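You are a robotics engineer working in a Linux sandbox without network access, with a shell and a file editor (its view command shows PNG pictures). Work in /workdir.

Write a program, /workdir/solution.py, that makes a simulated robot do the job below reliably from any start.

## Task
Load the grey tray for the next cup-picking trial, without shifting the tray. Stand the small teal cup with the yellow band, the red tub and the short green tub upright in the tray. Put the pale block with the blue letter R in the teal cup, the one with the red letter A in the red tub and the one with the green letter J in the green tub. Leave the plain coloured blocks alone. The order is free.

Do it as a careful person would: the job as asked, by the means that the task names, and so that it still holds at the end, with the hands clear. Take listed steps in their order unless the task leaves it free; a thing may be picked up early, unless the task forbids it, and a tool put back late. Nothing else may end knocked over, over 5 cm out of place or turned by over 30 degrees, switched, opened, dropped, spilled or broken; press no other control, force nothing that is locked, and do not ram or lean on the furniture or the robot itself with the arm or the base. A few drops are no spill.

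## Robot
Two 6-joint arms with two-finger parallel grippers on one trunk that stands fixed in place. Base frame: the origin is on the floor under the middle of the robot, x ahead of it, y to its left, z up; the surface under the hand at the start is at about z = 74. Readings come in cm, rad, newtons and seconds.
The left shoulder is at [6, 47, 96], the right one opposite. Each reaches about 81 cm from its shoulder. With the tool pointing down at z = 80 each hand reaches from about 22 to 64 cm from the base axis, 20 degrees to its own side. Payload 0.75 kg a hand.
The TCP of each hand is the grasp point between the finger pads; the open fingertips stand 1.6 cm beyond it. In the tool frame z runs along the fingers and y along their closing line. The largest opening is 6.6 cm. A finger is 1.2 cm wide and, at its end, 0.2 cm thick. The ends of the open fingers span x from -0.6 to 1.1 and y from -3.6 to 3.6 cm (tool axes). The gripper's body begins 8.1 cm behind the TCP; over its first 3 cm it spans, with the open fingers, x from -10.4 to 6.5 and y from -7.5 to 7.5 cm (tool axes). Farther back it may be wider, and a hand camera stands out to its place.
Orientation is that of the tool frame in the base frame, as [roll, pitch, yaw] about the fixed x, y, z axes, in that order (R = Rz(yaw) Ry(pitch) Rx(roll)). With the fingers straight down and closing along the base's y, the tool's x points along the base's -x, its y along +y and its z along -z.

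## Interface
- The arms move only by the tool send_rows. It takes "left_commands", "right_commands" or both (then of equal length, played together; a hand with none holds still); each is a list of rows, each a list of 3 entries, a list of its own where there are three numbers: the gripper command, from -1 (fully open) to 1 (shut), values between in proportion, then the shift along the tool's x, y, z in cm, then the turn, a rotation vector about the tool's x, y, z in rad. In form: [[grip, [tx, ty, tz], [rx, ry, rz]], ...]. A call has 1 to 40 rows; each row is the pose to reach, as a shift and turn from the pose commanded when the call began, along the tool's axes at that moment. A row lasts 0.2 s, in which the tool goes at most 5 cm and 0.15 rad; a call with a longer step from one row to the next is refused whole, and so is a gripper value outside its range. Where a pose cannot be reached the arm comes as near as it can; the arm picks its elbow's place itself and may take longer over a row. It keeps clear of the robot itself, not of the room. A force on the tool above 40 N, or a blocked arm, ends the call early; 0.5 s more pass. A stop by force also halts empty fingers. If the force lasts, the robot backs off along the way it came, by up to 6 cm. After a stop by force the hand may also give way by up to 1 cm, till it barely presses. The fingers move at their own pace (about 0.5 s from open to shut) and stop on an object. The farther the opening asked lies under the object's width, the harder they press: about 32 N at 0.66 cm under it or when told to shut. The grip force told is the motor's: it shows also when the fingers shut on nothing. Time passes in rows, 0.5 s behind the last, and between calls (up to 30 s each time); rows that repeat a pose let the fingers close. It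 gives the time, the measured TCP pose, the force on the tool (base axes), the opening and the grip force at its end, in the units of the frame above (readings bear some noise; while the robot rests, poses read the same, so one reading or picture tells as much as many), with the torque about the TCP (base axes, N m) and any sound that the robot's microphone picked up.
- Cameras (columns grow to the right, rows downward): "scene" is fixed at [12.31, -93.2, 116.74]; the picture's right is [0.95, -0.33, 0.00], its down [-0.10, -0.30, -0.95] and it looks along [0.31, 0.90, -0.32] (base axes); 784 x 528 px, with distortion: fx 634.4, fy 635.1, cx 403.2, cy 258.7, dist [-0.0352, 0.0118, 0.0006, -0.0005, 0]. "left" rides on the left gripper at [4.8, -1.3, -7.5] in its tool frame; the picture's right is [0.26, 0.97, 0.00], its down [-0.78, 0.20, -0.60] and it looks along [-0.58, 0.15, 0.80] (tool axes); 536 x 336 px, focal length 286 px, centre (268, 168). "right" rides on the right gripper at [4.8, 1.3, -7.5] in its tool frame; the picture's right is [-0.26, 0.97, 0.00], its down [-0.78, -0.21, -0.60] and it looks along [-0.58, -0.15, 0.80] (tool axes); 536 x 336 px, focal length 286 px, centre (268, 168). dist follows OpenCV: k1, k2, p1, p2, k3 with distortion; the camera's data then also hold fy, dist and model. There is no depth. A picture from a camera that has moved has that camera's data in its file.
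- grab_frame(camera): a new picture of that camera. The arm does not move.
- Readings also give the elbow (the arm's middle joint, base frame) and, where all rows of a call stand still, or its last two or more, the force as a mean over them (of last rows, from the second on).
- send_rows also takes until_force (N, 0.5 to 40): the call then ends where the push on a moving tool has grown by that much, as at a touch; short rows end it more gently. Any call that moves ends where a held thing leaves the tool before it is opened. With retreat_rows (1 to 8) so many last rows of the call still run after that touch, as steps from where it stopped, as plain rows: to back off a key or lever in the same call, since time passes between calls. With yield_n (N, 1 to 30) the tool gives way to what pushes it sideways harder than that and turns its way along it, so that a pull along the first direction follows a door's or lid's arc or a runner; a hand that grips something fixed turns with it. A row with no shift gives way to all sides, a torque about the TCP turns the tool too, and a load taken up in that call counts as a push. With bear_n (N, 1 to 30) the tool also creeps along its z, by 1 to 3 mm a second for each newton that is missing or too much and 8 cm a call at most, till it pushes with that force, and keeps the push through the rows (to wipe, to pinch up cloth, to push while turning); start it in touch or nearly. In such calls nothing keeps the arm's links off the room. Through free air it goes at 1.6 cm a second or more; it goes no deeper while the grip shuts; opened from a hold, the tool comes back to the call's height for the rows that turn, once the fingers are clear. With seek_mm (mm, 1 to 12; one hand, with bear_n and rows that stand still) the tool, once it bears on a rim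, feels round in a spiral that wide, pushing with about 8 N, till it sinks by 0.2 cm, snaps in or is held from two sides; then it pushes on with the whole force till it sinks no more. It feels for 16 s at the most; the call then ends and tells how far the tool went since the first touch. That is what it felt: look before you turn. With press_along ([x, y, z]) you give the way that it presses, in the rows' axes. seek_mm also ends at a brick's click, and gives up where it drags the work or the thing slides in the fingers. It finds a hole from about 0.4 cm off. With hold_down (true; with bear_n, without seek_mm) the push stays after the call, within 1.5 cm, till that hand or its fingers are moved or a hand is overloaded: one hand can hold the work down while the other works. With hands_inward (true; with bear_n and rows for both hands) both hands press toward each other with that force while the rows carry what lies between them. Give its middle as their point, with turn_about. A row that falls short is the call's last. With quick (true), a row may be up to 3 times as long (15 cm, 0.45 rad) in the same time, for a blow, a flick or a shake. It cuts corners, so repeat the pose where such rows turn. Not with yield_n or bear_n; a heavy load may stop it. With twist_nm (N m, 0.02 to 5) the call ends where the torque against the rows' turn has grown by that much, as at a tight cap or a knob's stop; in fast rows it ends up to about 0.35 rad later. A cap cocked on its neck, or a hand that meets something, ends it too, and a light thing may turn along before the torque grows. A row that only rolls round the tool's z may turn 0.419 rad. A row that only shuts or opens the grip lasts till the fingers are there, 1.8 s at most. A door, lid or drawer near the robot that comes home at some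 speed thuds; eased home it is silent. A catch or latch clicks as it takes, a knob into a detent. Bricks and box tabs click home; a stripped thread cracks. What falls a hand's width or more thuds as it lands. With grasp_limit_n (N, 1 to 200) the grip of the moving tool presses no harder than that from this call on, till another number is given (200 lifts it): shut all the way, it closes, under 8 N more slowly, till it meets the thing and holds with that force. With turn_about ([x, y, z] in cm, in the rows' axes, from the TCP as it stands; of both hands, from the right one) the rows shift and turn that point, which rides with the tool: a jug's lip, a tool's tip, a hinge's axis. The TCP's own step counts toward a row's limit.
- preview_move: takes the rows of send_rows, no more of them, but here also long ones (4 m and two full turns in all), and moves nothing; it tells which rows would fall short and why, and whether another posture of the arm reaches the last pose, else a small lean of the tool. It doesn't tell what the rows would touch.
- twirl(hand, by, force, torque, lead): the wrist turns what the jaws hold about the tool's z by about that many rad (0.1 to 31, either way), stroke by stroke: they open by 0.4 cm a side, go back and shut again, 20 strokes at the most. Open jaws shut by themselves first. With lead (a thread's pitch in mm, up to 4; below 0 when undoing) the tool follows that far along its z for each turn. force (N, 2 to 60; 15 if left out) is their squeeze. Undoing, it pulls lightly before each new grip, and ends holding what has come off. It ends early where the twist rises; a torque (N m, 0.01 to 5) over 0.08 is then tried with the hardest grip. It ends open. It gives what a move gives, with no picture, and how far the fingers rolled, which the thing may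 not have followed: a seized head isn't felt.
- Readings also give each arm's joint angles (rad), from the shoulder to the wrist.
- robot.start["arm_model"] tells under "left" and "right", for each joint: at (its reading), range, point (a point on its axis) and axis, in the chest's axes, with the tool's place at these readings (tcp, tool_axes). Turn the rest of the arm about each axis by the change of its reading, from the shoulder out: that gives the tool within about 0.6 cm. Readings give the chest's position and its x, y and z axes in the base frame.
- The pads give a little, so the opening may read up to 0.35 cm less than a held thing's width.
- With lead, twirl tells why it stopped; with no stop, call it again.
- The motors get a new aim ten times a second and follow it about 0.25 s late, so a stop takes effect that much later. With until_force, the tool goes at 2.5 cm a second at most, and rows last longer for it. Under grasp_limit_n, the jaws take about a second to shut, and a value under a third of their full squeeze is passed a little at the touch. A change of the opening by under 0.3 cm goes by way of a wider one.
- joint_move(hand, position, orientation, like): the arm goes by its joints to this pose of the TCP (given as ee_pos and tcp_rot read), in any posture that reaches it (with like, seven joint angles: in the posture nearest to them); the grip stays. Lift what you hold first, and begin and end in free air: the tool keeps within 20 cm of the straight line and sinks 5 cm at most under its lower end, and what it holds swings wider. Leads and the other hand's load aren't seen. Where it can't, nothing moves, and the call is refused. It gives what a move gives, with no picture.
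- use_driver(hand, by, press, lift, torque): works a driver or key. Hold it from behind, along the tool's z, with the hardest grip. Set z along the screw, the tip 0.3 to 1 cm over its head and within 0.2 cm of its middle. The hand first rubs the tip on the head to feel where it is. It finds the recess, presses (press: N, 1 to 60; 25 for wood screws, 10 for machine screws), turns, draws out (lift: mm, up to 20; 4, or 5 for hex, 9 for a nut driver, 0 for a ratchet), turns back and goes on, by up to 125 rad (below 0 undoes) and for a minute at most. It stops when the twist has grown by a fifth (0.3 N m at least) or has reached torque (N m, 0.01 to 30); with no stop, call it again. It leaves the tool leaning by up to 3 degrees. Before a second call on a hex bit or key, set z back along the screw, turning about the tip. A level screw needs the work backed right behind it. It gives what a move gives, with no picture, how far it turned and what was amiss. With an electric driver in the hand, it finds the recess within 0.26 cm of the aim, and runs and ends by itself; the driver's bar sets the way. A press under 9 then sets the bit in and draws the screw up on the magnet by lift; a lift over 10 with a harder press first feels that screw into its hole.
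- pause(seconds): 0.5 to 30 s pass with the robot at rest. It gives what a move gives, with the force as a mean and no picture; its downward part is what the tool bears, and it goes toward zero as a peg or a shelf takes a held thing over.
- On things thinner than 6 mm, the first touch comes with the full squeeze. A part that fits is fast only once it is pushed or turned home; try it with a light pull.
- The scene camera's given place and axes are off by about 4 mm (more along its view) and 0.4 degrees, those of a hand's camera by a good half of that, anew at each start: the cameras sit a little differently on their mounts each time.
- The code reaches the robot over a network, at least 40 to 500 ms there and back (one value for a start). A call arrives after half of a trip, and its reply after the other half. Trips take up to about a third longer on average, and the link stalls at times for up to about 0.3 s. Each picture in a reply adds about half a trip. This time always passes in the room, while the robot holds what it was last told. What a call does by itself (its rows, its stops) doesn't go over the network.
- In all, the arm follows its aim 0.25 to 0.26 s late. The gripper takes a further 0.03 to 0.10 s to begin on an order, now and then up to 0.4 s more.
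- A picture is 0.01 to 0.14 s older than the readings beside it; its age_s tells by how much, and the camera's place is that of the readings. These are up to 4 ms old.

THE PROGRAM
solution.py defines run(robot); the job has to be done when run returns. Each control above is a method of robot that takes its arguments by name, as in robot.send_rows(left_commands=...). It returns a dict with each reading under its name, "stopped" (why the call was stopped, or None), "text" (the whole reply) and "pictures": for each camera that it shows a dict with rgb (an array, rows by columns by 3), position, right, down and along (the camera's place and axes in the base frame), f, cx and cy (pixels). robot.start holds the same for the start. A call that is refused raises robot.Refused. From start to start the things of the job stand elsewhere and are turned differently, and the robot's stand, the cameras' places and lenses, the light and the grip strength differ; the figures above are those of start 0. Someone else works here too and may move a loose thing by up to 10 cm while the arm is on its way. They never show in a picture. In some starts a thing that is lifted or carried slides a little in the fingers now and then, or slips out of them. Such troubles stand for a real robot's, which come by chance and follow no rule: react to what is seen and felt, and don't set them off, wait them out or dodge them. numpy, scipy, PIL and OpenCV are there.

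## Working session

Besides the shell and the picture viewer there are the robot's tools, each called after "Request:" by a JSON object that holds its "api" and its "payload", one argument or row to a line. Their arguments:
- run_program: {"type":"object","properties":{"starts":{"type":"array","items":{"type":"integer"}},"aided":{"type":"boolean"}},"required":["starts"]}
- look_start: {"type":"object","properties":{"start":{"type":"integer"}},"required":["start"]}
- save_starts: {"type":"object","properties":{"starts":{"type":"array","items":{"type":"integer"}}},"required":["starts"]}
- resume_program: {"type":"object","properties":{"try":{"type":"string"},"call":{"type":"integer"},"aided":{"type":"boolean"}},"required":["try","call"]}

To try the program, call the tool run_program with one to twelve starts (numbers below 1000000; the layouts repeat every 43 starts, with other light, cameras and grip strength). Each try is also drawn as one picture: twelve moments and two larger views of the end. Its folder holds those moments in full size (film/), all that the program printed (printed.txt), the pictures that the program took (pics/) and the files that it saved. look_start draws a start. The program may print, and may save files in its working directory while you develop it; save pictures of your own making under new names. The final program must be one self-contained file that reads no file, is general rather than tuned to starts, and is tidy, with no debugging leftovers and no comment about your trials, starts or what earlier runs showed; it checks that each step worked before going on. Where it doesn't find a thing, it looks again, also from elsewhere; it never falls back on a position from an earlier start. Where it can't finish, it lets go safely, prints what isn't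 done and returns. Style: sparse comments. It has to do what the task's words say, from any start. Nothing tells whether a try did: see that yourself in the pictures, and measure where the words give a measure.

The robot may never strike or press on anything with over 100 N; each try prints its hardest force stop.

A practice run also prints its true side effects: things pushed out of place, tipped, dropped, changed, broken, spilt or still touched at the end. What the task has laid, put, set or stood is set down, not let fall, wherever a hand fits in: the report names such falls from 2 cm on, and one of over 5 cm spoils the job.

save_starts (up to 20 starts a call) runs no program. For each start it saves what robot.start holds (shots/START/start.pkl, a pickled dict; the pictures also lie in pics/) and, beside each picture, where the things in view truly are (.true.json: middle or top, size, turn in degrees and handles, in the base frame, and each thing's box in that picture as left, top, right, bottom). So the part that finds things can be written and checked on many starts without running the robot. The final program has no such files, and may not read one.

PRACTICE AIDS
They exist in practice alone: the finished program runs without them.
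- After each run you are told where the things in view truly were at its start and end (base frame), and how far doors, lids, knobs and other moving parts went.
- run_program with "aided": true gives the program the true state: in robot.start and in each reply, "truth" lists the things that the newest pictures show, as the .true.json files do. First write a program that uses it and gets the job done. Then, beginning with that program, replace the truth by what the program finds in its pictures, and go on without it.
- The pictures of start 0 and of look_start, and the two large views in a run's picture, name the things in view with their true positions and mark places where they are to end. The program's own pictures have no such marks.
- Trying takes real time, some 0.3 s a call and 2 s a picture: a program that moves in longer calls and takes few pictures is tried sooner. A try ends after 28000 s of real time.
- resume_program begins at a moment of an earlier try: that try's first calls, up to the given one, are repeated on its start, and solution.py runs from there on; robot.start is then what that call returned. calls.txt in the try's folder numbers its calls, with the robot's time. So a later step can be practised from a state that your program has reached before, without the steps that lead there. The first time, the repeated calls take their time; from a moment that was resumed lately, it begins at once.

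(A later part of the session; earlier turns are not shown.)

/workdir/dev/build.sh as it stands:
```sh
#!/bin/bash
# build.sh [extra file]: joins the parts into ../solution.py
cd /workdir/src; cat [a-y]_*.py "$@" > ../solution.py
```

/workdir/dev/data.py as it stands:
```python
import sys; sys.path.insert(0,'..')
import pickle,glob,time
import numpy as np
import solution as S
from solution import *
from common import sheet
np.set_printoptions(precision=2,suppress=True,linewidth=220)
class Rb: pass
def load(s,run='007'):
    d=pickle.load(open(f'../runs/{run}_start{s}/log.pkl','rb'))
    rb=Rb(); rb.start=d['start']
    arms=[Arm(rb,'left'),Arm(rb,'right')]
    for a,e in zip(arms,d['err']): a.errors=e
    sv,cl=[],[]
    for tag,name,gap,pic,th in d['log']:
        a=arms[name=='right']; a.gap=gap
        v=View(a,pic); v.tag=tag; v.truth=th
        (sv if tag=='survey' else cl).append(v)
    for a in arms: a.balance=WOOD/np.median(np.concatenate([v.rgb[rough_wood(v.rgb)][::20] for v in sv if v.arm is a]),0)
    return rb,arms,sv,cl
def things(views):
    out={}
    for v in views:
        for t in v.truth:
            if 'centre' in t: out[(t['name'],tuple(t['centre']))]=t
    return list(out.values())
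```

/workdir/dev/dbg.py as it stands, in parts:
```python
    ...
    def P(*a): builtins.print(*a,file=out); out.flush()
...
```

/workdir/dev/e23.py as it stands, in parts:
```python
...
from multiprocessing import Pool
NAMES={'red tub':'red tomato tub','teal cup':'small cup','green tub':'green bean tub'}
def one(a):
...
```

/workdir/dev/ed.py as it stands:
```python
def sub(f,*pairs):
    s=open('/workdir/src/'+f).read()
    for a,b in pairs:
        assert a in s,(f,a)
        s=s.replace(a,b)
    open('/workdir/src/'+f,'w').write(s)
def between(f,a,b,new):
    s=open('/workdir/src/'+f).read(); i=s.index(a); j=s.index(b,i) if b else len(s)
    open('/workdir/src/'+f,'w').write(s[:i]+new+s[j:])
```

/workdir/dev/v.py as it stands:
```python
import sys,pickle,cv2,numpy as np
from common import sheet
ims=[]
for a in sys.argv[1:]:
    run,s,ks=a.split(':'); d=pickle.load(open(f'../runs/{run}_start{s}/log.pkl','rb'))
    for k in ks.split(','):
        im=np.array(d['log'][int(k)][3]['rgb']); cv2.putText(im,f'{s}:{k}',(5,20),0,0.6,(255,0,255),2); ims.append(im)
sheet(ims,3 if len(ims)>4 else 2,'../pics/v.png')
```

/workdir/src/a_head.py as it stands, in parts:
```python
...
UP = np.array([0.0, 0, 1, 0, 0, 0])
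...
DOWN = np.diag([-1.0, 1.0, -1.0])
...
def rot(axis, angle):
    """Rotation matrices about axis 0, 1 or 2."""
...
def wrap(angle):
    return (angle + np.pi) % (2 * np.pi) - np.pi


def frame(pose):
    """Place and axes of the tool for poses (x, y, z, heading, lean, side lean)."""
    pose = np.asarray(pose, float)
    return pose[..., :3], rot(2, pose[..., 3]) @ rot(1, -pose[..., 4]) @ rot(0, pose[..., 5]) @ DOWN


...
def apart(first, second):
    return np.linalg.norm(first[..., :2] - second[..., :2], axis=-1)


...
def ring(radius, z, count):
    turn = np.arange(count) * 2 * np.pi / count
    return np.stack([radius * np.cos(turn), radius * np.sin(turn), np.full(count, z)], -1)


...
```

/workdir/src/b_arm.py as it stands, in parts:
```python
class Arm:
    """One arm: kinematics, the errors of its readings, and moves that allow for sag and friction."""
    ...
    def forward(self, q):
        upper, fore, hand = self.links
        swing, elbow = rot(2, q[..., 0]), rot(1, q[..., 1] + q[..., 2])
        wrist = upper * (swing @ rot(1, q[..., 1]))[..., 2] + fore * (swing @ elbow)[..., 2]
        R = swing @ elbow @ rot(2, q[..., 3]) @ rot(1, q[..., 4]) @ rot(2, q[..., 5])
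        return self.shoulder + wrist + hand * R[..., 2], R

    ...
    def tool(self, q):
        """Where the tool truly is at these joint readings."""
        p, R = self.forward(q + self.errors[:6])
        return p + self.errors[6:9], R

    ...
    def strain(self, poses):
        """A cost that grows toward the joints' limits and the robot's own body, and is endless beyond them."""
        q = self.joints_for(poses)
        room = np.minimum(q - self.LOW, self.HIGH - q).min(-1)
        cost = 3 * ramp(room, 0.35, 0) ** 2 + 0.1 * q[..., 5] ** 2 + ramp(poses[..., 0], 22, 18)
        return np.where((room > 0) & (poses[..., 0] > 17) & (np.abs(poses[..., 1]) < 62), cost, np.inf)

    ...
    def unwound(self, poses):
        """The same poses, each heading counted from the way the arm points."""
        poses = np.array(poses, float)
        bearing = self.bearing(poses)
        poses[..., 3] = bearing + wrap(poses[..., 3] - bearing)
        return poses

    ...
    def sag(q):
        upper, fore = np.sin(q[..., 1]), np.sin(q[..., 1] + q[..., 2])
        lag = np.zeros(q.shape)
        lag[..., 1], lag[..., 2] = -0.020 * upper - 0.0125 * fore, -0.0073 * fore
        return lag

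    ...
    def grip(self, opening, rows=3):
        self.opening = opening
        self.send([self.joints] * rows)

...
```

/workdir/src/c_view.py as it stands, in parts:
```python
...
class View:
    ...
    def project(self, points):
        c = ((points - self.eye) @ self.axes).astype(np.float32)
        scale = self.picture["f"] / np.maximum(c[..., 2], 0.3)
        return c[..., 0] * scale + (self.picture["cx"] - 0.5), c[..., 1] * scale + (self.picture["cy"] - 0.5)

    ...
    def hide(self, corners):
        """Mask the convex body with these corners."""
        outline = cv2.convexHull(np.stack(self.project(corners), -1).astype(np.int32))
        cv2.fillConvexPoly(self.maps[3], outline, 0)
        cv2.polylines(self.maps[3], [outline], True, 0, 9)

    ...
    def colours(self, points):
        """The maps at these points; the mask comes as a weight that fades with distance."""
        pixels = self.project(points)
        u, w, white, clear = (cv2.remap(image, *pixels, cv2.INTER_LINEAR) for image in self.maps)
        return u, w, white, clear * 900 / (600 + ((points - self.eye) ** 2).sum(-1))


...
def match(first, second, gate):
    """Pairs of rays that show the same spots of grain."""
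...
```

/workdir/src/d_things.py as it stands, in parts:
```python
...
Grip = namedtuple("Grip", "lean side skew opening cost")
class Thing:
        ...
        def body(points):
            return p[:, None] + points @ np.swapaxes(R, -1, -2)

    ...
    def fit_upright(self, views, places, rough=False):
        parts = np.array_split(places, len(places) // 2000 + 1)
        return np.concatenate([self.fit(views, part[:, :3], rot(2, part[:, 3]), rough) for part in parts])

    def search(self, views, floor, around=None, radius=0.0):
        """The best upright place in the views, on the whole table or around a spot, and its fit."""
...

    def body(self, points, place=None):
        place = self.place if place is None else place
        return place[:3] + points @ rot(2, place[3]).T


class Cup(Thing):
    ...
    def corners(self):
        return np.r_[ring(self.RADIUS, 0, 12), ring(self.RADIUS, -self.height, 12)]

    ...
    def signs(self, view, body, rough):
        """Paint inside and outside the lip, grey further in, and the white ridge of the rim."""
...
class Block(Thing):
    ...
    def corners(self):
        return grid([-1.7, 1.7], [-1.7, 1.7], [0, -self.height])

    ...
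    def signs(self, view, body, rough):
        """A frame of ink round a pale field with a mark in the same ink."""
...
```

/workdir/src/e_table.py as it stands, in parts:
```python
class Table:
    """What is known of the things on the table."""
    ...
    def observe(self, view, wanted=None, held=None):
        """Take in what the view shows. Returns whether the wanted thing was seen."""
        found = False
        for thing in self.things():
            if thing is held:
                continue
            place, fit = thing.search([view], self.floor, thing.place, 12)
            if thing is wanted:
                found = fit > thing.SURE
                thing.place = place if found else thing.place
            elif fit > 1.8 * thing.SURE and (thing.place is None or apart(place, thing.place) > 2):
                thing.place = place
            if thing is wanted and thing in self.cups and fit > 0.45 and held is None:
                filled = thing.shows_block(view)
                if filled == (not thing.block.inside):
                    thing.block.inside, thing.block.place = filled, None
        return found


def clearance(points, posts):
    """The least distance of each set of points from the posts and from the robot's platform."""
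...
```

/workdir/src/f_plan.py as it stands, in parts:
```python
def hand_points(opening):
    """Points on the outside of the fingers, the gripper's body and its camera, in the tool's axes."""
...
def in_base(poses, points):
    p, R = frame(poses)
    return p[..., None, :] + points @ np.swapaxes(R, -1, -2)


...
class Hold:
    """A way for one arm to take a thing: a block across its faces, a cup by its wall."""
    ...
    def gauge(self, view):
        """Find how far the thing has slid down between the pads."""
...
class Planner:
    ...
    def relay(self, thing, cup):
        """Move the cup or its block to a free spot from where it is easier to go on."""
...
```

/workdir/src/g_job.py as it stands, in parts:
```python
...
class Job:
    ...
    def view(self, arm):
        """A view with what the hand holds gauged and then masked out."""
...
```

```bash
cd /workdir/dev; grep -n "is taken" -B22 -A45 ../runs/018_start92/trace.txt | grep -v settle | cut -c1-190
```

```text
253-       saw green tub [ 30.58 -46.26  79.6    0.  ] [0.76] True
254->> plan green tub right 0.0 0 3.2 [ 42.3 -20.7  79.9   0. ] 0.0 0.6283185307179586
255- 312.7 r n11 [ 40.5  -25.27 104.65] gap 6.55 F[-17.1 -10.3  -9.1]  
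256-       picture 51 
257->>    tray check [0.2 0.2 0.  0. ] 0.6222717890973988
258- 316.1 r n12 [ 27.16 -46.02  88.36] gap 6.55 F[1.6 0.6 8.3]  
259-       picture 52 
260-       saw green tub [ 30.45 -46.19  79.6    0.  ] [0.82] True
261- 318.4 r n 7 [ 30.19 -49.02  82.91] gap 2.96 F[4.3 0.5 8.7]  
262-       picture 53 
263-       saw green tub [ 30.55 -46.25  79.6    0.  ] [0.71] True
264- 320.7 r n 7 [ 30.3  -49.52  79.92] gap 2.96 F[3.6 1.2 8.4]  
265- 321.7 r n 2 [ 30.12 -49.41  79.94] gap 2.96 F[-2.4 -1.1 -8.2]  
266- 322.8 r n 2 [ 30.42 -49.24  80.05] gap 2.96 F[-3.2 -0.8 -9.6]  
268- 324.0 r n 2 [ 30.47 -49.25  80.08] gap 0.31 F[ 0.1 -1.5 -2.8]  green bea [30.1, -46.2, 76.8] y24.0 t0 | letter bl [30.2, -46.5, 76.2] y90.0 t0
269- 326.1 r n 7 [ 30.55 -49.06  84.97] gap 0.31 F[ -1.1  -1.6 -12. ]  green bea [30.2, -46.1, 81.7] y25.0 t0 | letter bl [30.3, -46.4, 81.1] y90.0 t0
271- 329.7 r n15 [ 44.14 -23.29  85.47] gap 0.31 F[-15.4 -10.   -1.8]  green bea [42.0, -20.7, 82.2] y60.0 t0 | letter bl [42.3, -20.8, 81.6] y126.0 t0
272-       picture 54 
273->>    gauge green tub [ 0.   -0.07  0.21] 0.45910020453050787
274-       saw by the way red tub [ 42.28 -12.4   82.4    0.  ] [ 40.   -18.22  82.4    0.  ]
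275:>> Trying again: the spot for the green tub is taken
276- 332.1 r n 7 [ 44.14 -23.22  89.82] gap 0.31 F[ -0.8  -0.9 -10.4]  green bea [42.1, -20.6, 86.5] y61.0 t1 | letter bl [42.3, -20.8, 85.9] y126.0 t1
278- 336.0 r n16 [ 30.61 -49.06  85.5 ] gap 0.31 F[14.2  0.2 -3.3]  green bea [30.3, -46.1, 82.2] y24.0 t1 | letter bl [30.4, -46.4, 81.6] y90.0 t1
279-       picture 55 
280->>    gauge green tub [ 0.   -0.21 -0.35] 0.5487018799944575
281- 338.1 r n 6 [ 30.64 -49.    81.55] gap 0.31 F[ 2.9 -1.1  7.3]  green bea [30.3, -45.9, 78.3] y24.0 t0 | letter bl [30.5, -46.2, 77.7] y90.0 t0
283- 340.1 r n 7 [ 30.55 -49.1   80.05] gap 0.31 F[-3.6 -0.9 20.8]  green bea [30.2, -46.0, 76.8] y24.0 t0
284- 341.6 r n 3 [ 30.46 -49.07  79.71] gap 1.9 F[ 4.2 -1.   7.4]  
285- 343.6 r n 7 [ 30.32 -48.87  83.22] gap 1.9 F[ -1.6   2.1 -12.8]  
286- 345.5 r n 6 [ 27.24 -45.79  88.46] gap 6.6 F[14.3 -1.6 -3.1]  
287-       picture 56 
288-       saw green tub [ 30.62 -46.22  79.6    0.  ] [0.81] True
289->> plan red tub right 0.0 0 3.2 [ 53.3 -29.2  82.4   0. ] 0.6283185307179586 0.3141592653589793
290- 348.8 r n12 [ 40.26 -25.15 104.25] gap 6.6 F[-16.9 -11.5  -9.8]  
291-       picture 57 
292->>    tray check [ 0.2  -0.    0.    0.01] 0.6235294537247437
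293- 351.4 r n 8 [ 37.12 -20.24  91.29] gap 6.6 F[3.4 1.7 6.7]  
294-       picture 58 
295-       saw red tub [ 42.3  -12.33  82.4    0.  ] [0.85] None
296->> Trying again: the red tub is not where it was
297->> plan green tub right 0.0 0 -3.2 [ 42.3 -29.2  79.9   0. ] 0.3141592653589793 0.6283185307179586
298- 353.9 r n 8 [ 40.33 -25.13 104.12] gap 6.6 F[-18.1  -9.7  -9.5]  
299-       picture 59 
300->>    tray check [ 0. -0.  0.  0.] 0.6244526463505408
301- 357.3 r n12 [ 27.28 -46.94  88.48] gap 6.6 F[1.6 1.3 8.2]  
302-       picture 60 
303-       saw green tub [ 30.66 -46.22  79.6    0.  ] [0.81] True
304- 359.9 r n 8 [ 29.43 -42.94  82.83] gap 2.99 F[3.4 1.4 6.8]  
305-       picture 61 
306-       saw green tub [ 30.62 -46.22  79.6    0.  ] [0.71] True
307- 362.0 r n 6 [ 29.43 -43.09  79.95] gap 2.99 F[3.3 0.6 8.4]  
309- 363.2 r n 2 [ 29.42 -43.09  79.93] gap 0.29 F[ 5.1 -0.4  8.8]  
310- 365.3 r n 7 [ 29.11 -43.02  84.79] gap 0.29 F[ -0.6   1.6 -11.8]  green bea [29.7, -46.1, 81.4] y21.0 t1 | letter bl [29.4, -45.5, 80.8] y127.0 t1
312- 368.4 r n12 [ 40.36 -26.59  85.07] gap 0.29 F[-14.   -8.8  -0.2]  green bea [41.9, -29.0, 81.7] y39.0 t1 | letter bl [41.4, -28.5, 81.1] y145.0 t1
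313-       picture 62 
314->>    gauge green tub [0.   0.14 0.07] 0.2969923812595524
315- 370.5 r n 6 [ 40.47 -26.56  82.07] gap 0.29 F[3.7 2.  5.7]  green bea [42.0, -28.9, 78.7] y40.0 t1 | letter bl [41.5, -28.5, 78.1] y146.0 t1
316- 371.5 r n 2 [ 40.16 -26.67  81.7 ] gap 0.29 F[2.8 1.7 6.2]  green bea [41.7, -29.0, 78.3] y40.0 t1 | letter bl [41.2, -28.6, 77.7] y146.0 t1
318- 373.6 r n 7 [ 40.26 -26.6   80.61] gap 0.29 F[-0.8 -0.1 16. ]  green bea [41.8, -29.0, 77.2] y39.0 t1 | letter bl [41.3, -28.5, 76.6] y145.0 t1
319- 375.0 r n 3 [ 40.18 -26.65  80.02] gap 1.9 F[3.  1.7 5.6]  
320- 377.1 r n 7 [ 39.85 -26.74  82.96] gap 1.9 F[-1.2 -0.5 -9.8]  
```

```bash
cd /workdir/dev; python v.py 018:92:54,58; cat > e30.py <<'E'
from data import *
rb,arms,sv,cl=load(92,'018')
v=(sv+cl)[54]
c=Table().cups[0]
for pl in ([42.28,-12.4,82.4,0],[40.,-18.22,82.4,0]):
    pl=np.array(pl); body=lambda pts:(pl[:3]+pts)[None]
    print(pl,c.fit_upright([v],pl[None]),[((s*w).mean()/(w.mean()+1e-9),w.mean()) for s,w in c.signs(v,body,False)], np.array(v.project(pl[None,:3])).ravel())
E
python e30.py; grep -h "by the way" ../runs/01[5-8]*/trace.txt | cut -c1-110 | head -40
```

```text
[ 42.28 -12.4   82.4    0.  ] [0.] [(np.float64(0.35057482858976374), np.float64(0.09183564026973837)), (np.float64(0.0), np.float64(0.0)), (np.float64(0.7494403829677317), np.float64(0.1428984065581712))] [529.48 144.04]
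[ 40.   -18.22  82.4    0.  ] [0.12] [(np.float64(0.3529554427377479), np.float64(0.4859690965451854)), (np.float64(0.7388123307672205), np.float64(1.085890093384563)), (np.float64(0.5487433392637352), np.float64(0.4790753261054632))] [459.33  32.  ]
       saw by the way green tub [ 34.17 -27.3   79.6    0.  ] [ 32.7  -15.26  79.6    0.  ]
       saw by the way block J [ 32.25 -15.95  77.4    0.77] None
       saw by the way red tub [ 42.47 -12.1   82.4    0.  ] [ 39.68 -17.54  82.4    0.  ]
       saw by the way red tub [ 39.68 -17.54  82.4    0.  ] [ 42.41 -11.74  82.4    0.  ]
       saw by the way block J [23.18 -7.5  77.4   0.47] [ 24.88 -10.68  77.4    0.49]
       saw by the way red tub [ 42.28 -12.4   82.4    0.  ] [ 40.   -18.22  82.4    0.  ]
```

View /workdir/pics/v.png

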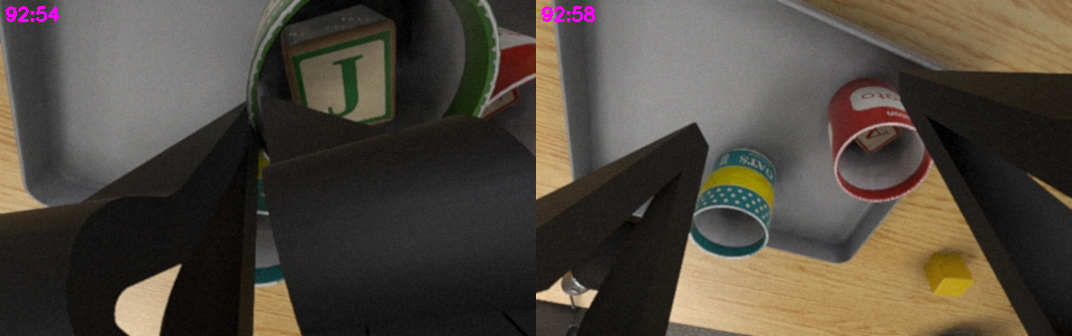

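```bash
cd /workdir/dev; cat > e31.py <<'E'
from data import *
import os,sys
from multiprocessing import Pool
def one(d):
    run,s=d.split('_start'); out=[]
    rb,arms,sv,cl=load(s,run)
    T=Table(); known={}
    for k,v in enumerate(sv+cl):
        for t in v.truth or []:
            if 'centre' in t and t['name'] in('red tomato tub','small cup','green bean tub'): known[t['name']]=np.array(t['centre'])
        if k<len(sv): continue
        p,R=v.arm.tool(v.joints); h,pitch,side=Rotation.from_matrix(R@DOWN).as_euler('ZYX'); lean=-pitch
        held=None
        if v.gap<1.3:
            n=min(known,key=lambda n:np.linalg.norm(known[n]-p)); held=n
            c=T.cups[['red tomato tub','small cup','green bean tub'].index(n)]
            hold=Hold(v.arm,c,Grip(lean,np.sign(((known[n]-p)@R)[1])*3.2,0,3,0)); v.arm.joints=v.joints; hold.gauge(v)
            v.hide(hold.place[:3]+c.corners()@(R@DOWN@rot(1,lean)).T)
        elif 3.1<v.gap<3.45:
            c=T.cups[0].block; hold=Hold(v.arm,c,Grip(lean,0,0,3,0)); v.arm.joints=v.joints
            v.hide(hold.place[:3]+c.corners()@(R@DOWN@rot(1,lean)).T)
        for n,c in zip(('red tomato tub','small cup','green bean tub'),T.cups):
            if n==held or n not in known: continue
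            z=known[n][2]-c.height/2
            if z>74.6: continue
            place,fit=c.search([v],lambda pl:z,np.r_[known[n][:2],0,0],12)
            if fit>0.3:
                cov=(v.colours(c.body(ring(3.2,0,24),place)[None])[3]>0.05).mean()
                out.append((d,k,c.colour,round(float(fit),2),round(float(cov),2),round(float(apart(place,known[n])),1)))
    return out
S.print=lambda *a:None
ds=[d for d in sorted(os.listdir('../runs')) if d[:3] in('016','018')]
cv2.setNumThreads(1)
with Pool(8) as P: r=sum(P.map(one,ds),[])
bad=[x for x in r if x[5]>2.5]; good=np.array([x[3:5] for x in r if x[5]<=2.5])
print(len(r),len(bad)); [print(x) for x in bad]
print(np.percentile(good[:,1],[1,5,10,25,50]))
E
nproc; timeout 560 python e31.py
```

```text
2
729 17
('016_start47', 42, 'red', 0.34, 0.12, 11.7)
('016_start49', 42, 'red', 0.53, 0.12, 6.4)
('016_start52', 15, 'red', 0.48, 0.12, 7.2)
('016_start52', 46, 'red', 0.45, 0.08, 12.0)
('016_start57', 25, 'green', 0.32, 0.04, 6.6)
('016_start58', 32, 'red', 0.38, 0.12, 12.2)
('016_start58', 37, 'teal', 0.49, 0.04, 11.6)
('016_start59', 42, 'red', 0.4, 0.12, 11.8)
('018_start90', 21, 'red', 0.34, 0.08, 2.8)
('018_start90', 45, 'red', 0.35, 0.08, 13.4)
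('018_start90', 49, 'red', 0.33, 0.08, 13.7)
('018_start91', 48, 'teal', 0.32, 0.17, 2.6)
('018_start92', 47, 'teal', 0.36, 0.08, 14.5)
('018_start92', 54, 'red', 0.61, 0.08, 6.4)
('018_start94', 48, 'red', 0.32, 0.17, 14.3)
('018_start95', 15, 'red', 0.51, 0.12, 7.2)
('018_start95', 54, 'red', 0.3, 0.12, 6.1)
[0.12 0.25 0.38 0.54 0.83]
```

```bash
cd /workdir/dev; cat > /tmp/p3.py <<'E'
import sys; sys.path.insert(0,'/workdir/dev')
from ed import *
sub('e_table.py',('''            place, fit = thing.search([view], self.floor, thing.place, 12)
''','''            place, fit = thing.search([view], self.floor, thing.place, 12)
            if fit and thing.share_seen(view, place) < 0.3:
                fit = 0.0
'''))
sub('d_things.py',('''    def body(self, points, place=None):''','''    def share_seen(self, view, place):
        corners = self.corners()
        return (view.colours(self.body(corners[corners[:, 2] == 0], place)[None])[3] > 0.05).mean()

    def body(self, points, place=None):'''))
E
python /tmp/p3.py; cat > relay.py <<'E'


# ---- forced relays (development only) ----
_nm=Planner.next_move; _holds=Planner.holds
def next_move(self,cup):
    if not cup.block.inside and cup.block.relays==0:
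        Planner.holds=lambda s,t,c=None:[h for h in _holds(s,t,c) if c is not None or h.grip.skew or t is not cup.block]
        plan=self.relay(cup.block,cup); Planner.holds=_holds
        if plan[1]: return 0,plan[1]
    if not cup.block.inside and cup.relays==0:
        plan=self.relay(cup,cup)
        if plan[1]: return 0,plan[1]
    return _nm(self,cup)
Planner.next_move=next_move
E
./build.sh ../dev/dbg.py ../dev/relay.py; python -c "
import sys; sys.path.insert(0,'/workdir'); import solution"
```

```text
(no output)
```

Request:
{"api": "run_program", "payload": {
  "starts": [96,97,98,102],
  "aided": true
}}

```text
start 96: the program ran to its end; ended at 492 s after 262 calls; force stops 0; side effects: none; picture: runs/019_start96/film.png
truly, at the start (base frame, cm): green bean tub middle [33.7, -45.2, 76.8], turned -112.0 degrees; grey tray top [52.0, -16.0, 74.3], turned -90.0 degrees; letter block middle [27.3, -22.7, 75.7], turned -146.0 degrees; small cup middle [57.8, -43.0, 78.0], turned 118.0 degrees; letter block middle [36.6, -11.4, 75.7], turned -10.0 degrees; red tomato tub middle [40.0, 9.9, 78.0], turned -41.0 degrees; letter block middle [25.8, -7.6, 75.7], turned 67.0 degrees; grey tray middle [52.0, -16.0, 75.7], turned -90.0 degrees
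truly, at the end (base frame, cm): green bean tub middle [46.8, -24.9, 77.2], turned -55.0 degrees; grey tray top [52.0, -16.0, 74.3], turned -90.0 degrees; letter block middle [47.0, -25.0, 76.6], turned 145.0 degrees; small cup middle [46.4, -16.0, 78.4], turned 155.0 degrees; red tomato tub middle [57.9, -24.3, 78.4], turned -61.0 degrees; letter block middle [57.9, -24.3, 76.6], turned 18.0 degrees; green wooden block middle [52.0, 30.0, 76.0], turned -59.0 degrees
truly, parts that move: microphone mute button slides from 0 (shut) to 2 (open) mm: -0 at the start, -0 to -0 on the way, -0 at the end
Trying again: the right hand was stopped: stopped in row 6 (right hand): the held thing left the tool; the commanded pose is now the measured one
Done: the three cups stand in the tray, each with its block.

start 97: the program ran to its end; ended at 437 s after 268 calls; force stops 0; side effects: none; picture: runs/019_start97/film.png
truly, at the start (base frame, cm): green bean tub middle [38.6, -24.5, 76.8], turned 127.0 degrees; grey tray top [57.0, -11.0, 74.3], turned -90.0 degrees; letter block middle [38.5, -9.8, 75.7], turned 44.0 degrees; small cup middle [56.0, -40.5, 78.0], turned 48.0 degrees; letter block middle [26.3, -18.7, 75.7], turned -60.0 degrees; red tomato tub middle [43.6, 12.0, 78.0], turned 1.0 degrees; letter block middle [35.3, 10.9, 75.7], turned -165.0 degrees; grey tray middle [57.0, -11.0, 75.7], turned -90.0 degrees
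truly, at the end (base frame, cm): green bean tub middle [62.7, -19.2, 77.2], turned -176.0 degrees; grey tray top [57.0, -11.0, 74.3], turned -90.0 degrees; letter block middle [62.5, -19.1, 76.6], turned 2.0 degrees; small cup middle [51.4, -10.6, 78.4], turned 71.0 degrees; letter block middle [51.7, -11.0, 76.6], turned -59.0 degrees; red tomato tub middle [51.6, -19.4, 78.4], turned -69.0 degrees; letter block middle [51.6, -19.5, 76.6], turned 162.0 degrees
truly, parts that move: microphone mute button slides from 0 (shut) to 2 (open) mm: -0 at the start, -0 to -0 on the way, -0 at the end
Done: the three cups stand in the tray, each with its block.

start 98: the program ran to its end; ended at 455 s after 275 calls; force stops 0; side effects: none; picture: runs/019_start98/film.png
truly, at the start (base frame, cm): green bean tub middle [39.3, -36.4, 76.8], turned 133.0 degrees; grey tray top [61.3, -3.5, 74.3], turned -89.0 degrees; letter block middle [32.1, -3.2, 75.7], turned -148.0 degrees; small cup middle [51.1, -26.5, 78.0], turned -169.0 degrees; letter block middle [39.9, -17.1, 75.7], turned -54.0 degrees; red tomato tub middle [54.2, 29.2, 78.0], turned -110.0 degrees; letter block middle [44.6, 14.8, 75.7], turned 159.0 degrees; grey tray middle [61.3, -3.5, 75.7], turned -89.0 degrees
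truly, at the end (base frame, cm): green bean tub middle [66.9, -11.7, 77.2], turned 89.0 degrees; grey tray top [61.3, -3.5, 74.3], turned -89.0 degrees; letter block middle [66.5, -11.3, 76.6], turned 67.0 degrees; small cup middle [55.8, -11.5, 78.4], turned -117.0 degrees; red tomato tub middle [55.8, 4.5, 78.4], turned 174.0 degrees; letter block middle [55.7, 4.4, 76.6], turned 101.0 degrees; yellow pole clamp middle [25.9, -60.0, 61.8], slid to -0.0 (shut -54.7, open 51.4); green wooden block middle [62.0, 40.0, 76.0], turned -59.0 degrees
truly, parts that move: microphone mute button slides from 0 (shut) to 2 (open) mm: -0 at the start, -0 to -0 on the way, -0 at the end; yellow pole clamp slides from -547 (shut) to 514 (open) mm: -0 at the start, -0 to -0 on the way, -0 at the end
Trying again: the block A is not where it was
Done: the three cups stand in the tray, each with its block.

start 102: the program ran to its end; ended at 283 s after 211 calls; force stops 0; side effects: none; picture: runs/019_start102/film.png
truly, at the start (base frame, cm): green bean tub middle [21.1, -40.8, 76.8], turned -75.0 degrees; grey tray top [49.9, -12.2, 74.3], turned 180.0 degrees; letter block middle [22.2, -17.6, 75.7], turned 137.0 degrees; small cup middle [49.4, -30.2, 78.0], turned 63.0 degrees; letter block middle [24.1, -29.6, 75.7], turned 102.0 degrees; red tomato tub middle [38.7, 11.4, 78.0], turned 2.0 degrees; letter block middle [20.8, -2.7, 75.7], turned -174.0 degrees; yellow corn tub middle [48.0, 42.0, 76.8], turned -60.0 degrees; sponge middle [47.0, 63.0, 75.6]; green wooden block middle [47.0, 30.0, 76.0], turned -59.0 degrees; red wooden block middle [60.0, 30.0, 76.0], turned -90.0 degrees; foam windscreen middle [67.0, -31.7, 77.7], turned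 -26.0 degrees; blue wooden block middle [53.0, 20.0, 76.0], turned -93.0 degrees; microphone middle [72.5, -34.4, 76.8], turned -26.0 degrees
truly, at the end (base frame, cm): green bean tub middle [21.1, -40.8, 76.8], turned -75.0 degrees; grey tray top [49.9, -12.2, 74.3], turned 180.0 degrees; letter block middle [22.2, -17.6, 75.7], turned 137.0 degrees; small cup middle [49.4, -30.2, 78.0], turned 63.0 degrees; letter block middle [24.1, -29.6, 75.7], turned 102.0 degrees; red tomato tub middle [38.7, 11.4, 78.0], turned 2.0 degrees; letter block middle [20.8, -2.7, 75.7], turned -174.0 degrees; yellow corn tub middle [48.0, 42.0, 76.8], turned -60.0 degrees; green wooden block middle [47.0, 30.0, 76.0], turned -59.0 degrees; sponge middle [47.0, 63.0, 75.6]; blue wooden block middle [53.0, 20.0, 76.0], turned -93.0 degrees
truly, parts that move: microphone mute button slides from 0 (shut) to 2 (open) mm: -0 at the start, -0 to -0 on the way, -0 at the end
Trying again: the hand does not get down to the block A
Trying again: the hand does not get down to the block A
Trying again: the hand does not get down to the block A
Trying again: the hand does not get down to the block A
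Trying again: the hand does not get down to the block A
Trying again: the hand does not get down to the block A
Trying again: the hand does not get down to the block A
Trying again: the hand does not get down to the block A
Trying again: the hand does not get down to the block A
Trying again: the hand does not get down to the block A
Trying again: the hand does not get down to the block A
Trying again: the hand does not get down to the block A
Trying again: the hand does not get down to the block A
Trying again: the hand does not get down to the block A
Trying again: the hand does not get down to the block A
Trying again: the hand does not get down to the block A
Trying again: the hand does not get down to the block A
Trying again: the hand does not get down to the block A
Trying again: the hand does not get down to the block A
Trying again: the hand does not get down to the block A
Trying again: the hand does not get down to the block A
Trying again: the hand does not get down to the block A
Trying again: the hand does not get down to the block A
Trying again: the hand does not get down to the block A
Trying again: the hand does not get down to the block A
Trying again: the hand does not get down to the block A
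Trying again: the hand does not get down to the block A
Trying again: the hand does not get down to the block A
Trying again: the hand does not get down to the block A
Trying again: the hand does not get down to the block A
Not done: the red tub does not stand in the tray.
Not done: the block A is not in the red tub.
Not done: the teal cup does not stand in the tray.
Not done: the block R is not in the teal cup.
Not done: the green tub does not stand in the tray.
Not done: the block J is not in the green tub.
```

```bash
cd /workdir/dev; grep -n "left the tool" -B12 -A8 ../runs/019_start96/trace.txt | head -40 | cut -c1-230; echo; grep -n "does not get down" -B12 ../runs/019_start102/trace.txt | head -28 | cut -c1-230; python - <<'E'
import pickle
d=pickle.load(open('../runs/019_start102/log.pkl','rb'))
for h,r in d['calls']:
    if 'short' in r['text'] or 'clear' in r['text'] or 'reach' in r['text']: print(r['time'],r['text'][:500]); break
E
```

```text
264-       saw block J [ 27.67 -22.95  77.4    0.59] [0.79] 
265- 368.1 r n 7 [ 27.13 -23.11  77.19] gap 5.98 F[0.8 3.7 5.6]  
266- 369.3 r n 2 [ 27.2  -23.01  77.2 ] gap 5.98 F[-4.5 -4.   0.4]  
267- 370.5 r n 2 [ 27.24 -22.98  77.22] gap 5.98 F[-3.3 -4.2 -1.8]  
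268- 371.7 r n 2 [ 27.54 -22.69  77.4 ] gap 5.98 F[-4.5 -5.  -3. ]  
269-       settle [-0.32 -0.33 -0.17] -> [0.09 0.1  0.05]
270- 373.1 r n 2 [ 27.52 -22.65  77.43] gap 4.66 F[-3.5 -2.4 -0.6]  
271- 375.3 r n 7 [ 27.58 -22.42  82.47] gap 4.62 F[-1.  -1.1 -9.4]  letter bl [27.6, -22.6, 80.6] y-155.0 t0
272-       settle [0.13 0.17 0.04] -> [0.13 0.17 0.04]
273- 377.5 r n 7 [ 27.97 -17.72  82.59] gap 4.62 F[ -7.2 -10.8   1.4]  letter bl [27.8, -17.8, 80.8] y-179.0 t0
274-       picture 52 
275->>    gauge block J [ 0.   -0.07  0.56] 0.13816741092869136
276: 380.1 r n 6 [ 27.84 -17.74  79.05] gap 0.0 F[-5.6 -5.7 -0.6] stopped in row 6 (right hand): the held thing left the tool; the commanded pose is now the measured one letter bl [27.8, -17.3, 75.7] y144.0 t0
277:>> Trying again: the right hand was stopped: stopped in row 6 (right hand): the held thing left the tool; the commanded pose is now the measured one
278- 382.5 r n 8 [ 27.92 -17.52  86.66] gap 0.0 F[-1.6 -1.2 -9.5]  
279- 384.7 r n 7 [ 24.5  -21.83  99.08] gap 6.6 F[-0.7  1.  -8.1]  
280-       picture 53 
281-       saw block J [ 28.12 -17.56  77.4    0.94] [0.53] 
282->> plan green tub right 0 0 3.2 [ 36.  -42.   79.6   0. ] 0.0 0.0
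283- 389.1 r n12 [ 30.78 -44.91  88.44] gap 6.6 F[1.4 0.9 6.7]  
284-       picture 54 
285-       saw green tub [ 33.94 -45.5   79.6    0.  ] [0.83] False

28-       picture 12 
29-  48.3 r n13 [ 25.09 -46.04 103.08] gap 6.59 F[11.3  4.2  3.8]  
30-       picture 13 
31->> plan block A right 0 -0.5 0.0 [28.  -2.  77.4  0. ] 5.592320068981571 5.969026041820607
32-  78.2 r n25 [21.87 -3.82 86.08] gap 6.59 F[3.6 3.  6.3]  
33-       picture 14 
34-       saw block A [21.16 -2.79 77.4   0.09] [0.76] 
35-  79.7 r n 6 [21.15 -3.35 84.46] gap 6.0 F[2.3 3.8 3.8]  
36-       picture 15 
37-       saw block A [21.13 -2.77 77.4   0.1 ] [0.77] 
38-  81.2 r n11 [21.14 -3.1  83.65] gap 6.0 F[1.  1.2 5.7]  
39-       settle [-0.03  0.01  6.85] -> [-0.03  0.01  6.85]
40:>> Trying again: the hand does not get down to the block A
41-  82.7 r n 5 [21.08 -3.16 85.39] gap 6.0 F[-1.4 -2.1 -9.8]  
42->> plan block A right 0 -0.5 0.0 [28.  -2.  77.4  0. ] 5.602320068981571 5.969026041820607
43-  84.5 r n 4 [21.86 -3.61 86.19] gap 6.59 F[-0.7 -0.3 -8.4]  
44-       picture 16 
45-       saw block A [21.16 -2.79 77.4   0.09] [0.76] 
46-  86.0 r n 6 [21.25 -2.97 84.43] gap 6.0 F[2.9 3.7 6.6]  
47-       picture 17 
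48-       saw block A [21.13 -2.79 77.4   0.09] [0.77] 
49-  87.9 r n11 [21.07 -3.19 81.54] gap 6.0 F[2.5 4.4 5.9]  
50-       settle [-0.07 -0.04  4.73] -> [-0.07 -0.04  4.73]
51:>> Trying again: the hand does not get down to the block A
52-  89.7 r n 6 [20.92 -3.62 85.09] gap 6.0 F[-1.6 -1.  -9.8]  
53->> plan block A right 0 -0.5 0.0 [28.  -2.  77.4  0. ] 5.587320068981571 5.969026041820607
54-  91.5 r n 4 [21.9  -3.63 86.1 ] gap 6.59 F[-2.3 -0.8 -9.3]  
55-       picture 18 
79.7 time: 79.7
left_ee_pos: [27.67, 44.3, 104.25]
left_tcp_rot: [3.136, 0.012, -3.135]
left_contact_force: [2.4, 0.2, 0.2]
left_torque: [0.01, 0.0, -0.06]
left_finger_gap: 6.59
left_finger_force: 0.0
left_joint angles: [0.131, -0.473, 0.0, 2.082, -0.007, 1.52, 0.138]
left_elbow: [-2.31, 48.1, 125.4]
right_ee_pos: [21.15, -3.35, 84.46]
right_tcp_rot: [-3.109, -0.487, 2.419]
right_contact_force: [2.3, 3.8, 3.8]
right_torque: [-0.26, 0.21, 0.23]
right_finger_gap: 6.0
right_finger_force: 0.1
right_joint
```

```bash
cd /workdir/dev; python - <<'E'
import pickle,glob,re,collections
d=pickle.load(open('../runs/019_start102/log.pkl','rb'))
for h,r in d['calls']:
    if abs(r['time']-81.2)<0.06 or abs(r['time']-79.7)<0.06: print(r['time'],r['text'][r['text'].index('chest axes'):][:900]); print([k for k in r if not k.startswith(('left','right'))])
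C=collections.Counter()
for f in sorted(glob.glob('../runs/01[5-9]*/log.pkl')):
    for h,r in pickle.load(open(f,'rb'))['calls']:
        for l in r['text'].split('\n'):
            if not re.match(r'(time|left_|right_|chest)',l): C[(f[8:20],re.sub(r'[\d.]+','#',l)[:200])]+=1
for k,v in C.items(): print(v,k)
E
```

```text
79.7 chest axes: [[1.0, 0.0, 0.0], [0.0, 1.0, 0.0], [0.0, 0.0, 1.0]]
['stopped', 'text', 'time', 'chest position', 'chest axes', 'truth']
81.2 chest axes: [[1.0, 0.0, 0.0], [0.0, 1.0, 0.0], [0.0, 0.0, 1.0]]
['stopped', 'text', 'time', 'chest position', 'chest axes', 'truth']
71 ('015_start16/', "right joints allow a turn about the tool's z of: [#, -#]")
39 ('015_start16/', "left joints allow a turn about the tool's z of: [#, -#]")
1 ('015_start16/', "right hand out of reach, approached as far as the arm can: row # (row #: the arm would meet the robot's body; short by # cm and # rad)")
67 ('015_start44/', "right joints allow a turn about the tool's z of: [#, -#]")
37 ('015_start44/', "left joints allow a turn about the tool's z of: [#, -#]")
67 ('015_start45/', "right joints allow a turn about the tool's z of: [#, -#]")
40 ('015_start45/', "left joints allow a turn about the tool's z of: [#, -#]")
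69 ('015_start46/', "right joints allow a turn about the tool's z of: [#, -#]")
40 ('015_start46/', "left joints allow a turn about the tool's z of: [#, -#]")
123 ('015_start47/', "right joints allow a turn about the tool's z of: [#, -#]")
39 ('015_start47/', "left joints allow a turn about the tool's z of: [#, -#]")
52 ('015_start47/', 'stops so far: #, the hardest at # N')
4 ('015_start47/', 'stopped in row # (right hand): the force on the tool passed its limit at # N (the readings are from after the stop); the commanded pose is now the measured one')
3 ('015_start47/', "right hand out of reach, approached as far as the arm can: row # (row #: the arm would meet the robot's body; short by # cm and # rad)")
1 ('015_start47/', 'right hand out of reach, approached as far as the arm can: row # (row #: joint # at its end (# is at the shoulder); short by # cm and # rad)')
87 ('015_start49/', "right joints allow a turn about the tool's z of: [#, -#]")
41 ('015_start49/', "left joints allow a turn about the tool's z of: [#, -#]")
75 ('015_start50/', "right joints allow a turn about the tool's z of: [#, -#]")
37 ('015_start50/', "left joints allow a turn about the tool's z of: [#, -#]")
91 ('015_start51/', "right joints allow a turn about the tool's z of: [#, -#]")
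26 ('015_start51/', "left joints allow a turn about the tool's z of: [#, -#]")
84 ('015_start53/', "right joints allow a turn about the tool's z of: [#, -#]")
25 ('015_start53/', "left joints allow a turn about the tool's z of: [#, -#]")
73 ('015_start61/', "right joints allow a turn about the tool's z of: [#, -#]")
41 ('015_start61/', "left joints allow a turn about the tool's z of: [#, -#]")
83 ('016_start43/', "right joints allow a turn about the tool's z of: [#, -#]")
23 ('016_start43/', "left joints allow a turn about the tool's z of: [#, -#]")
67 ('016_start47/', "right joints allow a turn about the tool's z of: [#, -#]")
37 ('016_start47/', "left joints allow a turn about the tool's z of: [#, -#]")
70 ('016_start48/', "right joints allow a turn about the tool's z of: [#, -#]")
39 ('016_start48/', "left joints allow a turn about the tool's z of: [#, -#]")
72 ('016_start49/', "right joints allow a turn about the tool's z of: [#, -#]")
42 ('016_start49/', "left joints allow a turn about the tool's z of: [#, -#]")
69 ('016_start52/', "right joints allow a turn about the tool's z of: [#, -#]")
39 ('016_start52/', "left joints allow a turn about the tool's z of: [#, -#]")
76 ('016_start54/', "right joints allow a turn about the tool's z of: [#, -#]")
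38 ('016_start54/', "left joints allow a turn about the tool's z of: [#, -#]")
73 ('016_start55/', "right joints allow a turn about the tool's z of: [#, -#]")
40 ('016_start55/', "left joints allow a turn about the tool's z of: [#, -#]")
70 ('016_start56/', "right joints allow a turn about the tool's z of: [#, -#]")
38 ('016_start56/', "left joints allow a turn about the tool's z of: [#, -#]")
72 ('016_start57/', "right joints allow a turn about the tool's z of: [#, -#]")
40 ('016_start57/', "left joints allow a turn about the tool's z of: [#, -#]")
72 ('016_start58/', "right joints allow a turn about the tool's z of: [#, -#]")
37 ('016_start58/', "left joints allow a turn about the tool's z of: [#, -#]")
78 ('016_start59/', "right joints allow a turn about the tool's z of: [#, -#]")
38 ('016_start59/', "left joints allow a turn about the tool's z of: [#, -#]")
73 ('016_start60/', "right joints allow a turn about the tool's z of: [#, -#]")
38 ('016_start60/', "left joints allow a turn about the tool's z of: [#, -#]")
118 ('017_start86/', "right joints allow a turn about the tool's z of: [#, -#]")
49 ('017_start86/', "left joints allow a turn about the tool's z of: [#, -#]")
101 ('017_start87/', "right joints allow a turn about the tool's z of: [#, -#]")
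69 ('017_start87/', "left joints allow a turn about the tool's z of: [#, -#]")
110 ('017_start88/', "right joints allow a turn about the tool's z of: [#, -#]")
63 ('017_start88/', "left joints allow a turn about the tool's z of: [#, -#]")
98 ('017_start89/', "right joints allow a turn about the tool's z of: [#, -#]")
62 ('017_start89/', "left joints allow a turn about the tool's z of: [#, -#]")
83 ('018_start90/', "right joints allow a turn about the tool's z of: [#, -#]")
52 ('018_start90/', "left joints allow a turn about the tool's z of: [#, -#]")
86 ('018_start91/', "right joints allow a turn about the tool's z of: [#, -#]")
49 ('018_start91/', "left joints allow a turn about the tool's z of: [#, -#]")
106 ('018_start92/', "right joints allow a turn about the tool's z of: [#, -#]")
51 ('018_start92/', "left joints allow a turn about the tool's z of: [#, -#]")
86 ('018_start93/', "right joints allow a turn about the tool's z of: [#, -#]")
51 ('018_start93/', "left joints allow a turn about the tool's z of: [#, -#]")
104 ('018_start94/', "right joints allow a turn about the tool's z of: [#, -#]")
35 ('018_start94/', "left joints allow a turn about the tool's z of: [#, -#]")
98 ('018_start95/', "right joints allow a turn about the tool's z of: [#, -#]")
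52 ('018_start95/', "left joints allow a turn about the tool's z of: [#, -#]")
129 ('019_start102', "right joints allow a turn about the tool's z of: [#, -#]")
8 ('019_start102', "left joints allow a turn about the tool's z of: [#, -#]")
59 ('019_start102', "right hand out of reach, approached as far as the arm can: row # (row #: the arm would meet the robot's body; short by # cm and # rad)")
150 ('019_start96/', "right joints allow a turn about the tool's z of: [#, -#]")
40 ('019_start96/', "left joints allow a turn about the tool's z of: [#, -#]")
1 ('019_start96/', 'stopped in row # (right hand): the held thing left the tool; the commanded pose is now the measured one')
143 ('019_start97/', "right joints allow a turn about the tool's z of: [#, -#]")
53 ('019_start97/', "left joints allow a turn about the tool's z of: [#, -#]")
129 ('019_start98/', "right joints allow a turn about the tool's z of: [#, -#]")
72 ('019_start98/', "left joints allow a turn about the tool's z of: [#, -#]")
```

```bash
cd /workdir/dev; cat > x4.py <<'E'


def run(robot):
    import pickle
    rng=np.random.default_rng(1); arm=Arm(robot,'right'); out=[]
    arm.opening=4.7; arm.grip(4.7)
    p0,R0=arm.forward(arm.joints+arm.sag(arm.joints))
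    while len(out)<700:
        pose=np.array([rng.uniform(17.5,26),rng.uniform(-35,8),rng.choice([77.3,77.3,79.8,81.6]),rng.uniform(-np.pi,np.pi),rng.choice([0,0,0.15,-0.15,0.3,-0.3,0.5,-0.5]),0])
        pose=arm.unwound(pose)
        if not np.isfinite(arm.strain(pose)) or arm.strain(pose)>3: continue
        c=clearance(in_base(pose[None],hand_points(4.7)),np.zeros((0,4)))[0]
        if c<-1.5: continue
        rows=[]; here=arm.pose; up=pose+[8,0,14,0,0,0]
        for q in [here+(up-here)*t for t in (0.33,0.66,1)]+[pose+6*UP,pose]:
            p,R=frame(q); rows.append([-0.42,((p-p0)@R0).tolist(),Rotation.from_matrix(R0.T@R).as_rotvec().tolist()])
        try: r=robot.preview_move(right_commands=rows)
        except robot.Refused as e: r={'text':'REFUSED '+str(e)}
        out.append((pose,c,r['text']))
        if len(out)==1: print(list(r))
    pickle.dump(out,open('prev.pkl','wb'))
E
./build.sh ../dev/x4.py
```

```text
(no output)
```

Request:
{"api": "run_program", "payload": {
  "starts": [16],
  "aided": true
}}

```text
start 16: the program ran to its end; ended at 152 s after 701 calls; force stops 0; side effects: none; picture: runs/020_start16/film.png
truly, at the start (base frame, cm): green bean tub middle [21.1, -40.8, 76.8], turned -75.0 degrees; grey tray top [49.9, -12.2, 74.3], turned 180.0 degrees; letter block middle [22.2, -17.6, 75.7], turned 137.0 degrees; small cup middle [49.4, -30.2, 78.0], turned 63.0 degrees; letter block middle [24.1, -29.6, 75.7], turned 102.0 degrees; red tomato tub middle [38.7, 11.4, 78.0], turned 2.0 degrees; letter block middle [20.8, -2.7, 75.7], turned -174.0 degrees; grey tray middle [49.9, -12.2, 75.7], turned 180.0 degrees; yellow wooden block middle [58.0, 9.0, 76.0], turned -76.0 degrees; blue wooden block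 middle [53.0, 20.0, 76.0], turned -93.0 degrees; foam windscreen middle [67.0, -31.7, 77.7], turned -26.0 degrees; green wooden block middle [47.0, 30.0, 76.0], turned -59.0 degrees; microphone middle [72.5, -34.4, 76.8], turned -26.0 degrees
truly, at the end (base frame, cm): green bean tub middle [21.1, -40.8, 76.8], turned -75.0 degrees; grey tray top [49.9, -12.2, 74.3], turned 180.0 degrees; letter block middle [22.2, -17.6, 75.7], turned 137.0 degrees; small cup middle [49.4, -30.2, 78.0], turned 63.0 degrees; letter block middle [24.1, -29.6, 75.7], turned 102.0 degrees; red tomato tub middle [38.7, 11.4, 78.0], turned 2.0 degrees; letter block middle [20.8, -2.7, 75.7], turned -174.0 degrees; grey tray middle [49.9, -12.2, 75.7], turned 180.0 degrees; yellow wooden block middle [58.0, 9.0, 76.0], turned -76.0 degrees; blue wooden block middle [53.0, 20.0, 76.0], turned -93.0 degrees; foam windscreen middle [67.0, -31.7, 77.7], turned -26.0 degrees; green wooden block middle [47.0, 30.0, 76.0], turned -59.0 degrees; microphone middle [72.5, -34.4, 76.8], turned -26.0 degrees
['stopped', 'text', 'right hand would fall short', 'truth', 'pictures']
```

```bash
cd /workdir/dev; ./build.sh ../dev/dbg.py; cat > e32.py <<'E'
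from data import *
import re,collections
out=pickle.load(open('../runs/020_start16/prev.pkl','rb'))
C=collections.Counter(re.sub(r'[\d.]+','#',t)[:230] for _,_,t in out)
for k,v in C.most_common(6): print(v,k)
print(out[0][2][:600])
E
python e32.py
```

```text
231 every row is in reach
106 right hand would fall short: row #, #, # (row #: the arm would meet the other arm; short by # cm and # rad; another posture of the arm reaches the last pose)
40 right hand would fall short: row #, #, # (row #: the arm would meet the other arm; short by # cm and # rad; no clear posture reaches the last pose from here)
37 right hand would fall short: row # (row #: the arm would meet the robot's body; short by # cm and # rad; no clear posture reaches the last pose from here)
33 right hand would fall short: row # (row #: the arm would meet the robot's body; short by # cm and # rad; no clear posture reaches the last pose from here; it does with the tool turned by [-#, #, #] rad about the base axes)
31 right hand would fall short: row # (row #: the arm would meet the robot's body; short by # cm and # rad; no clear posture reaches the last pose from here; it does with the tool turned by [-#, #, -#] rad about the base axes)
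right hand would fall short: row 3, 4, 5 (row 3: the arm would meet the other arm; short by 17.3 cm and 0.89 rad; no clear posture reaches the last pose from here; it does with the tool turned by [0.087, 0.244, 0.0] rad about the base axes)
```

```bash
cd /workdir/dev; cat > e32.py <<'E'
from data import *
import re,collections
out=pickle.load(open('../runs/020_start16/prev.pkl','rb'))
D=[(p,c,'body' in t) for p,c,t in out if 'body' in t or 'every row' in t]
P=np.array([d[0] for d in D]); c=np.array([d[1] for d in D]); bad=np.array([d[2] for d in D])
print(len(D),bad.sum())
for lo in np.arange(-1.5,6,0.5):
    m=(c>=lo)&(c<lo+0.5); print(lo,m.sum(),bad[m].sum())
for p,cc,b in sorted(D,key=lambda d:-d[1]):
    if b and cc>0.5: print(p,round(cc,2),round(float(wrap(p[3])),2))
E
python e32.py | head -70
```

```text
353 122
-1.5 57 55
-1.0 39 35
-0.5 33 27
0.0 38 5
0.5 47 0
1.0 41 0
1.5 33 0
2.0 29 0
2.5 18 0
3.0 7 0
3.5 6 0
4.0 3 0
4.5 1 0
5.0 0 0
5.5 0 0
```

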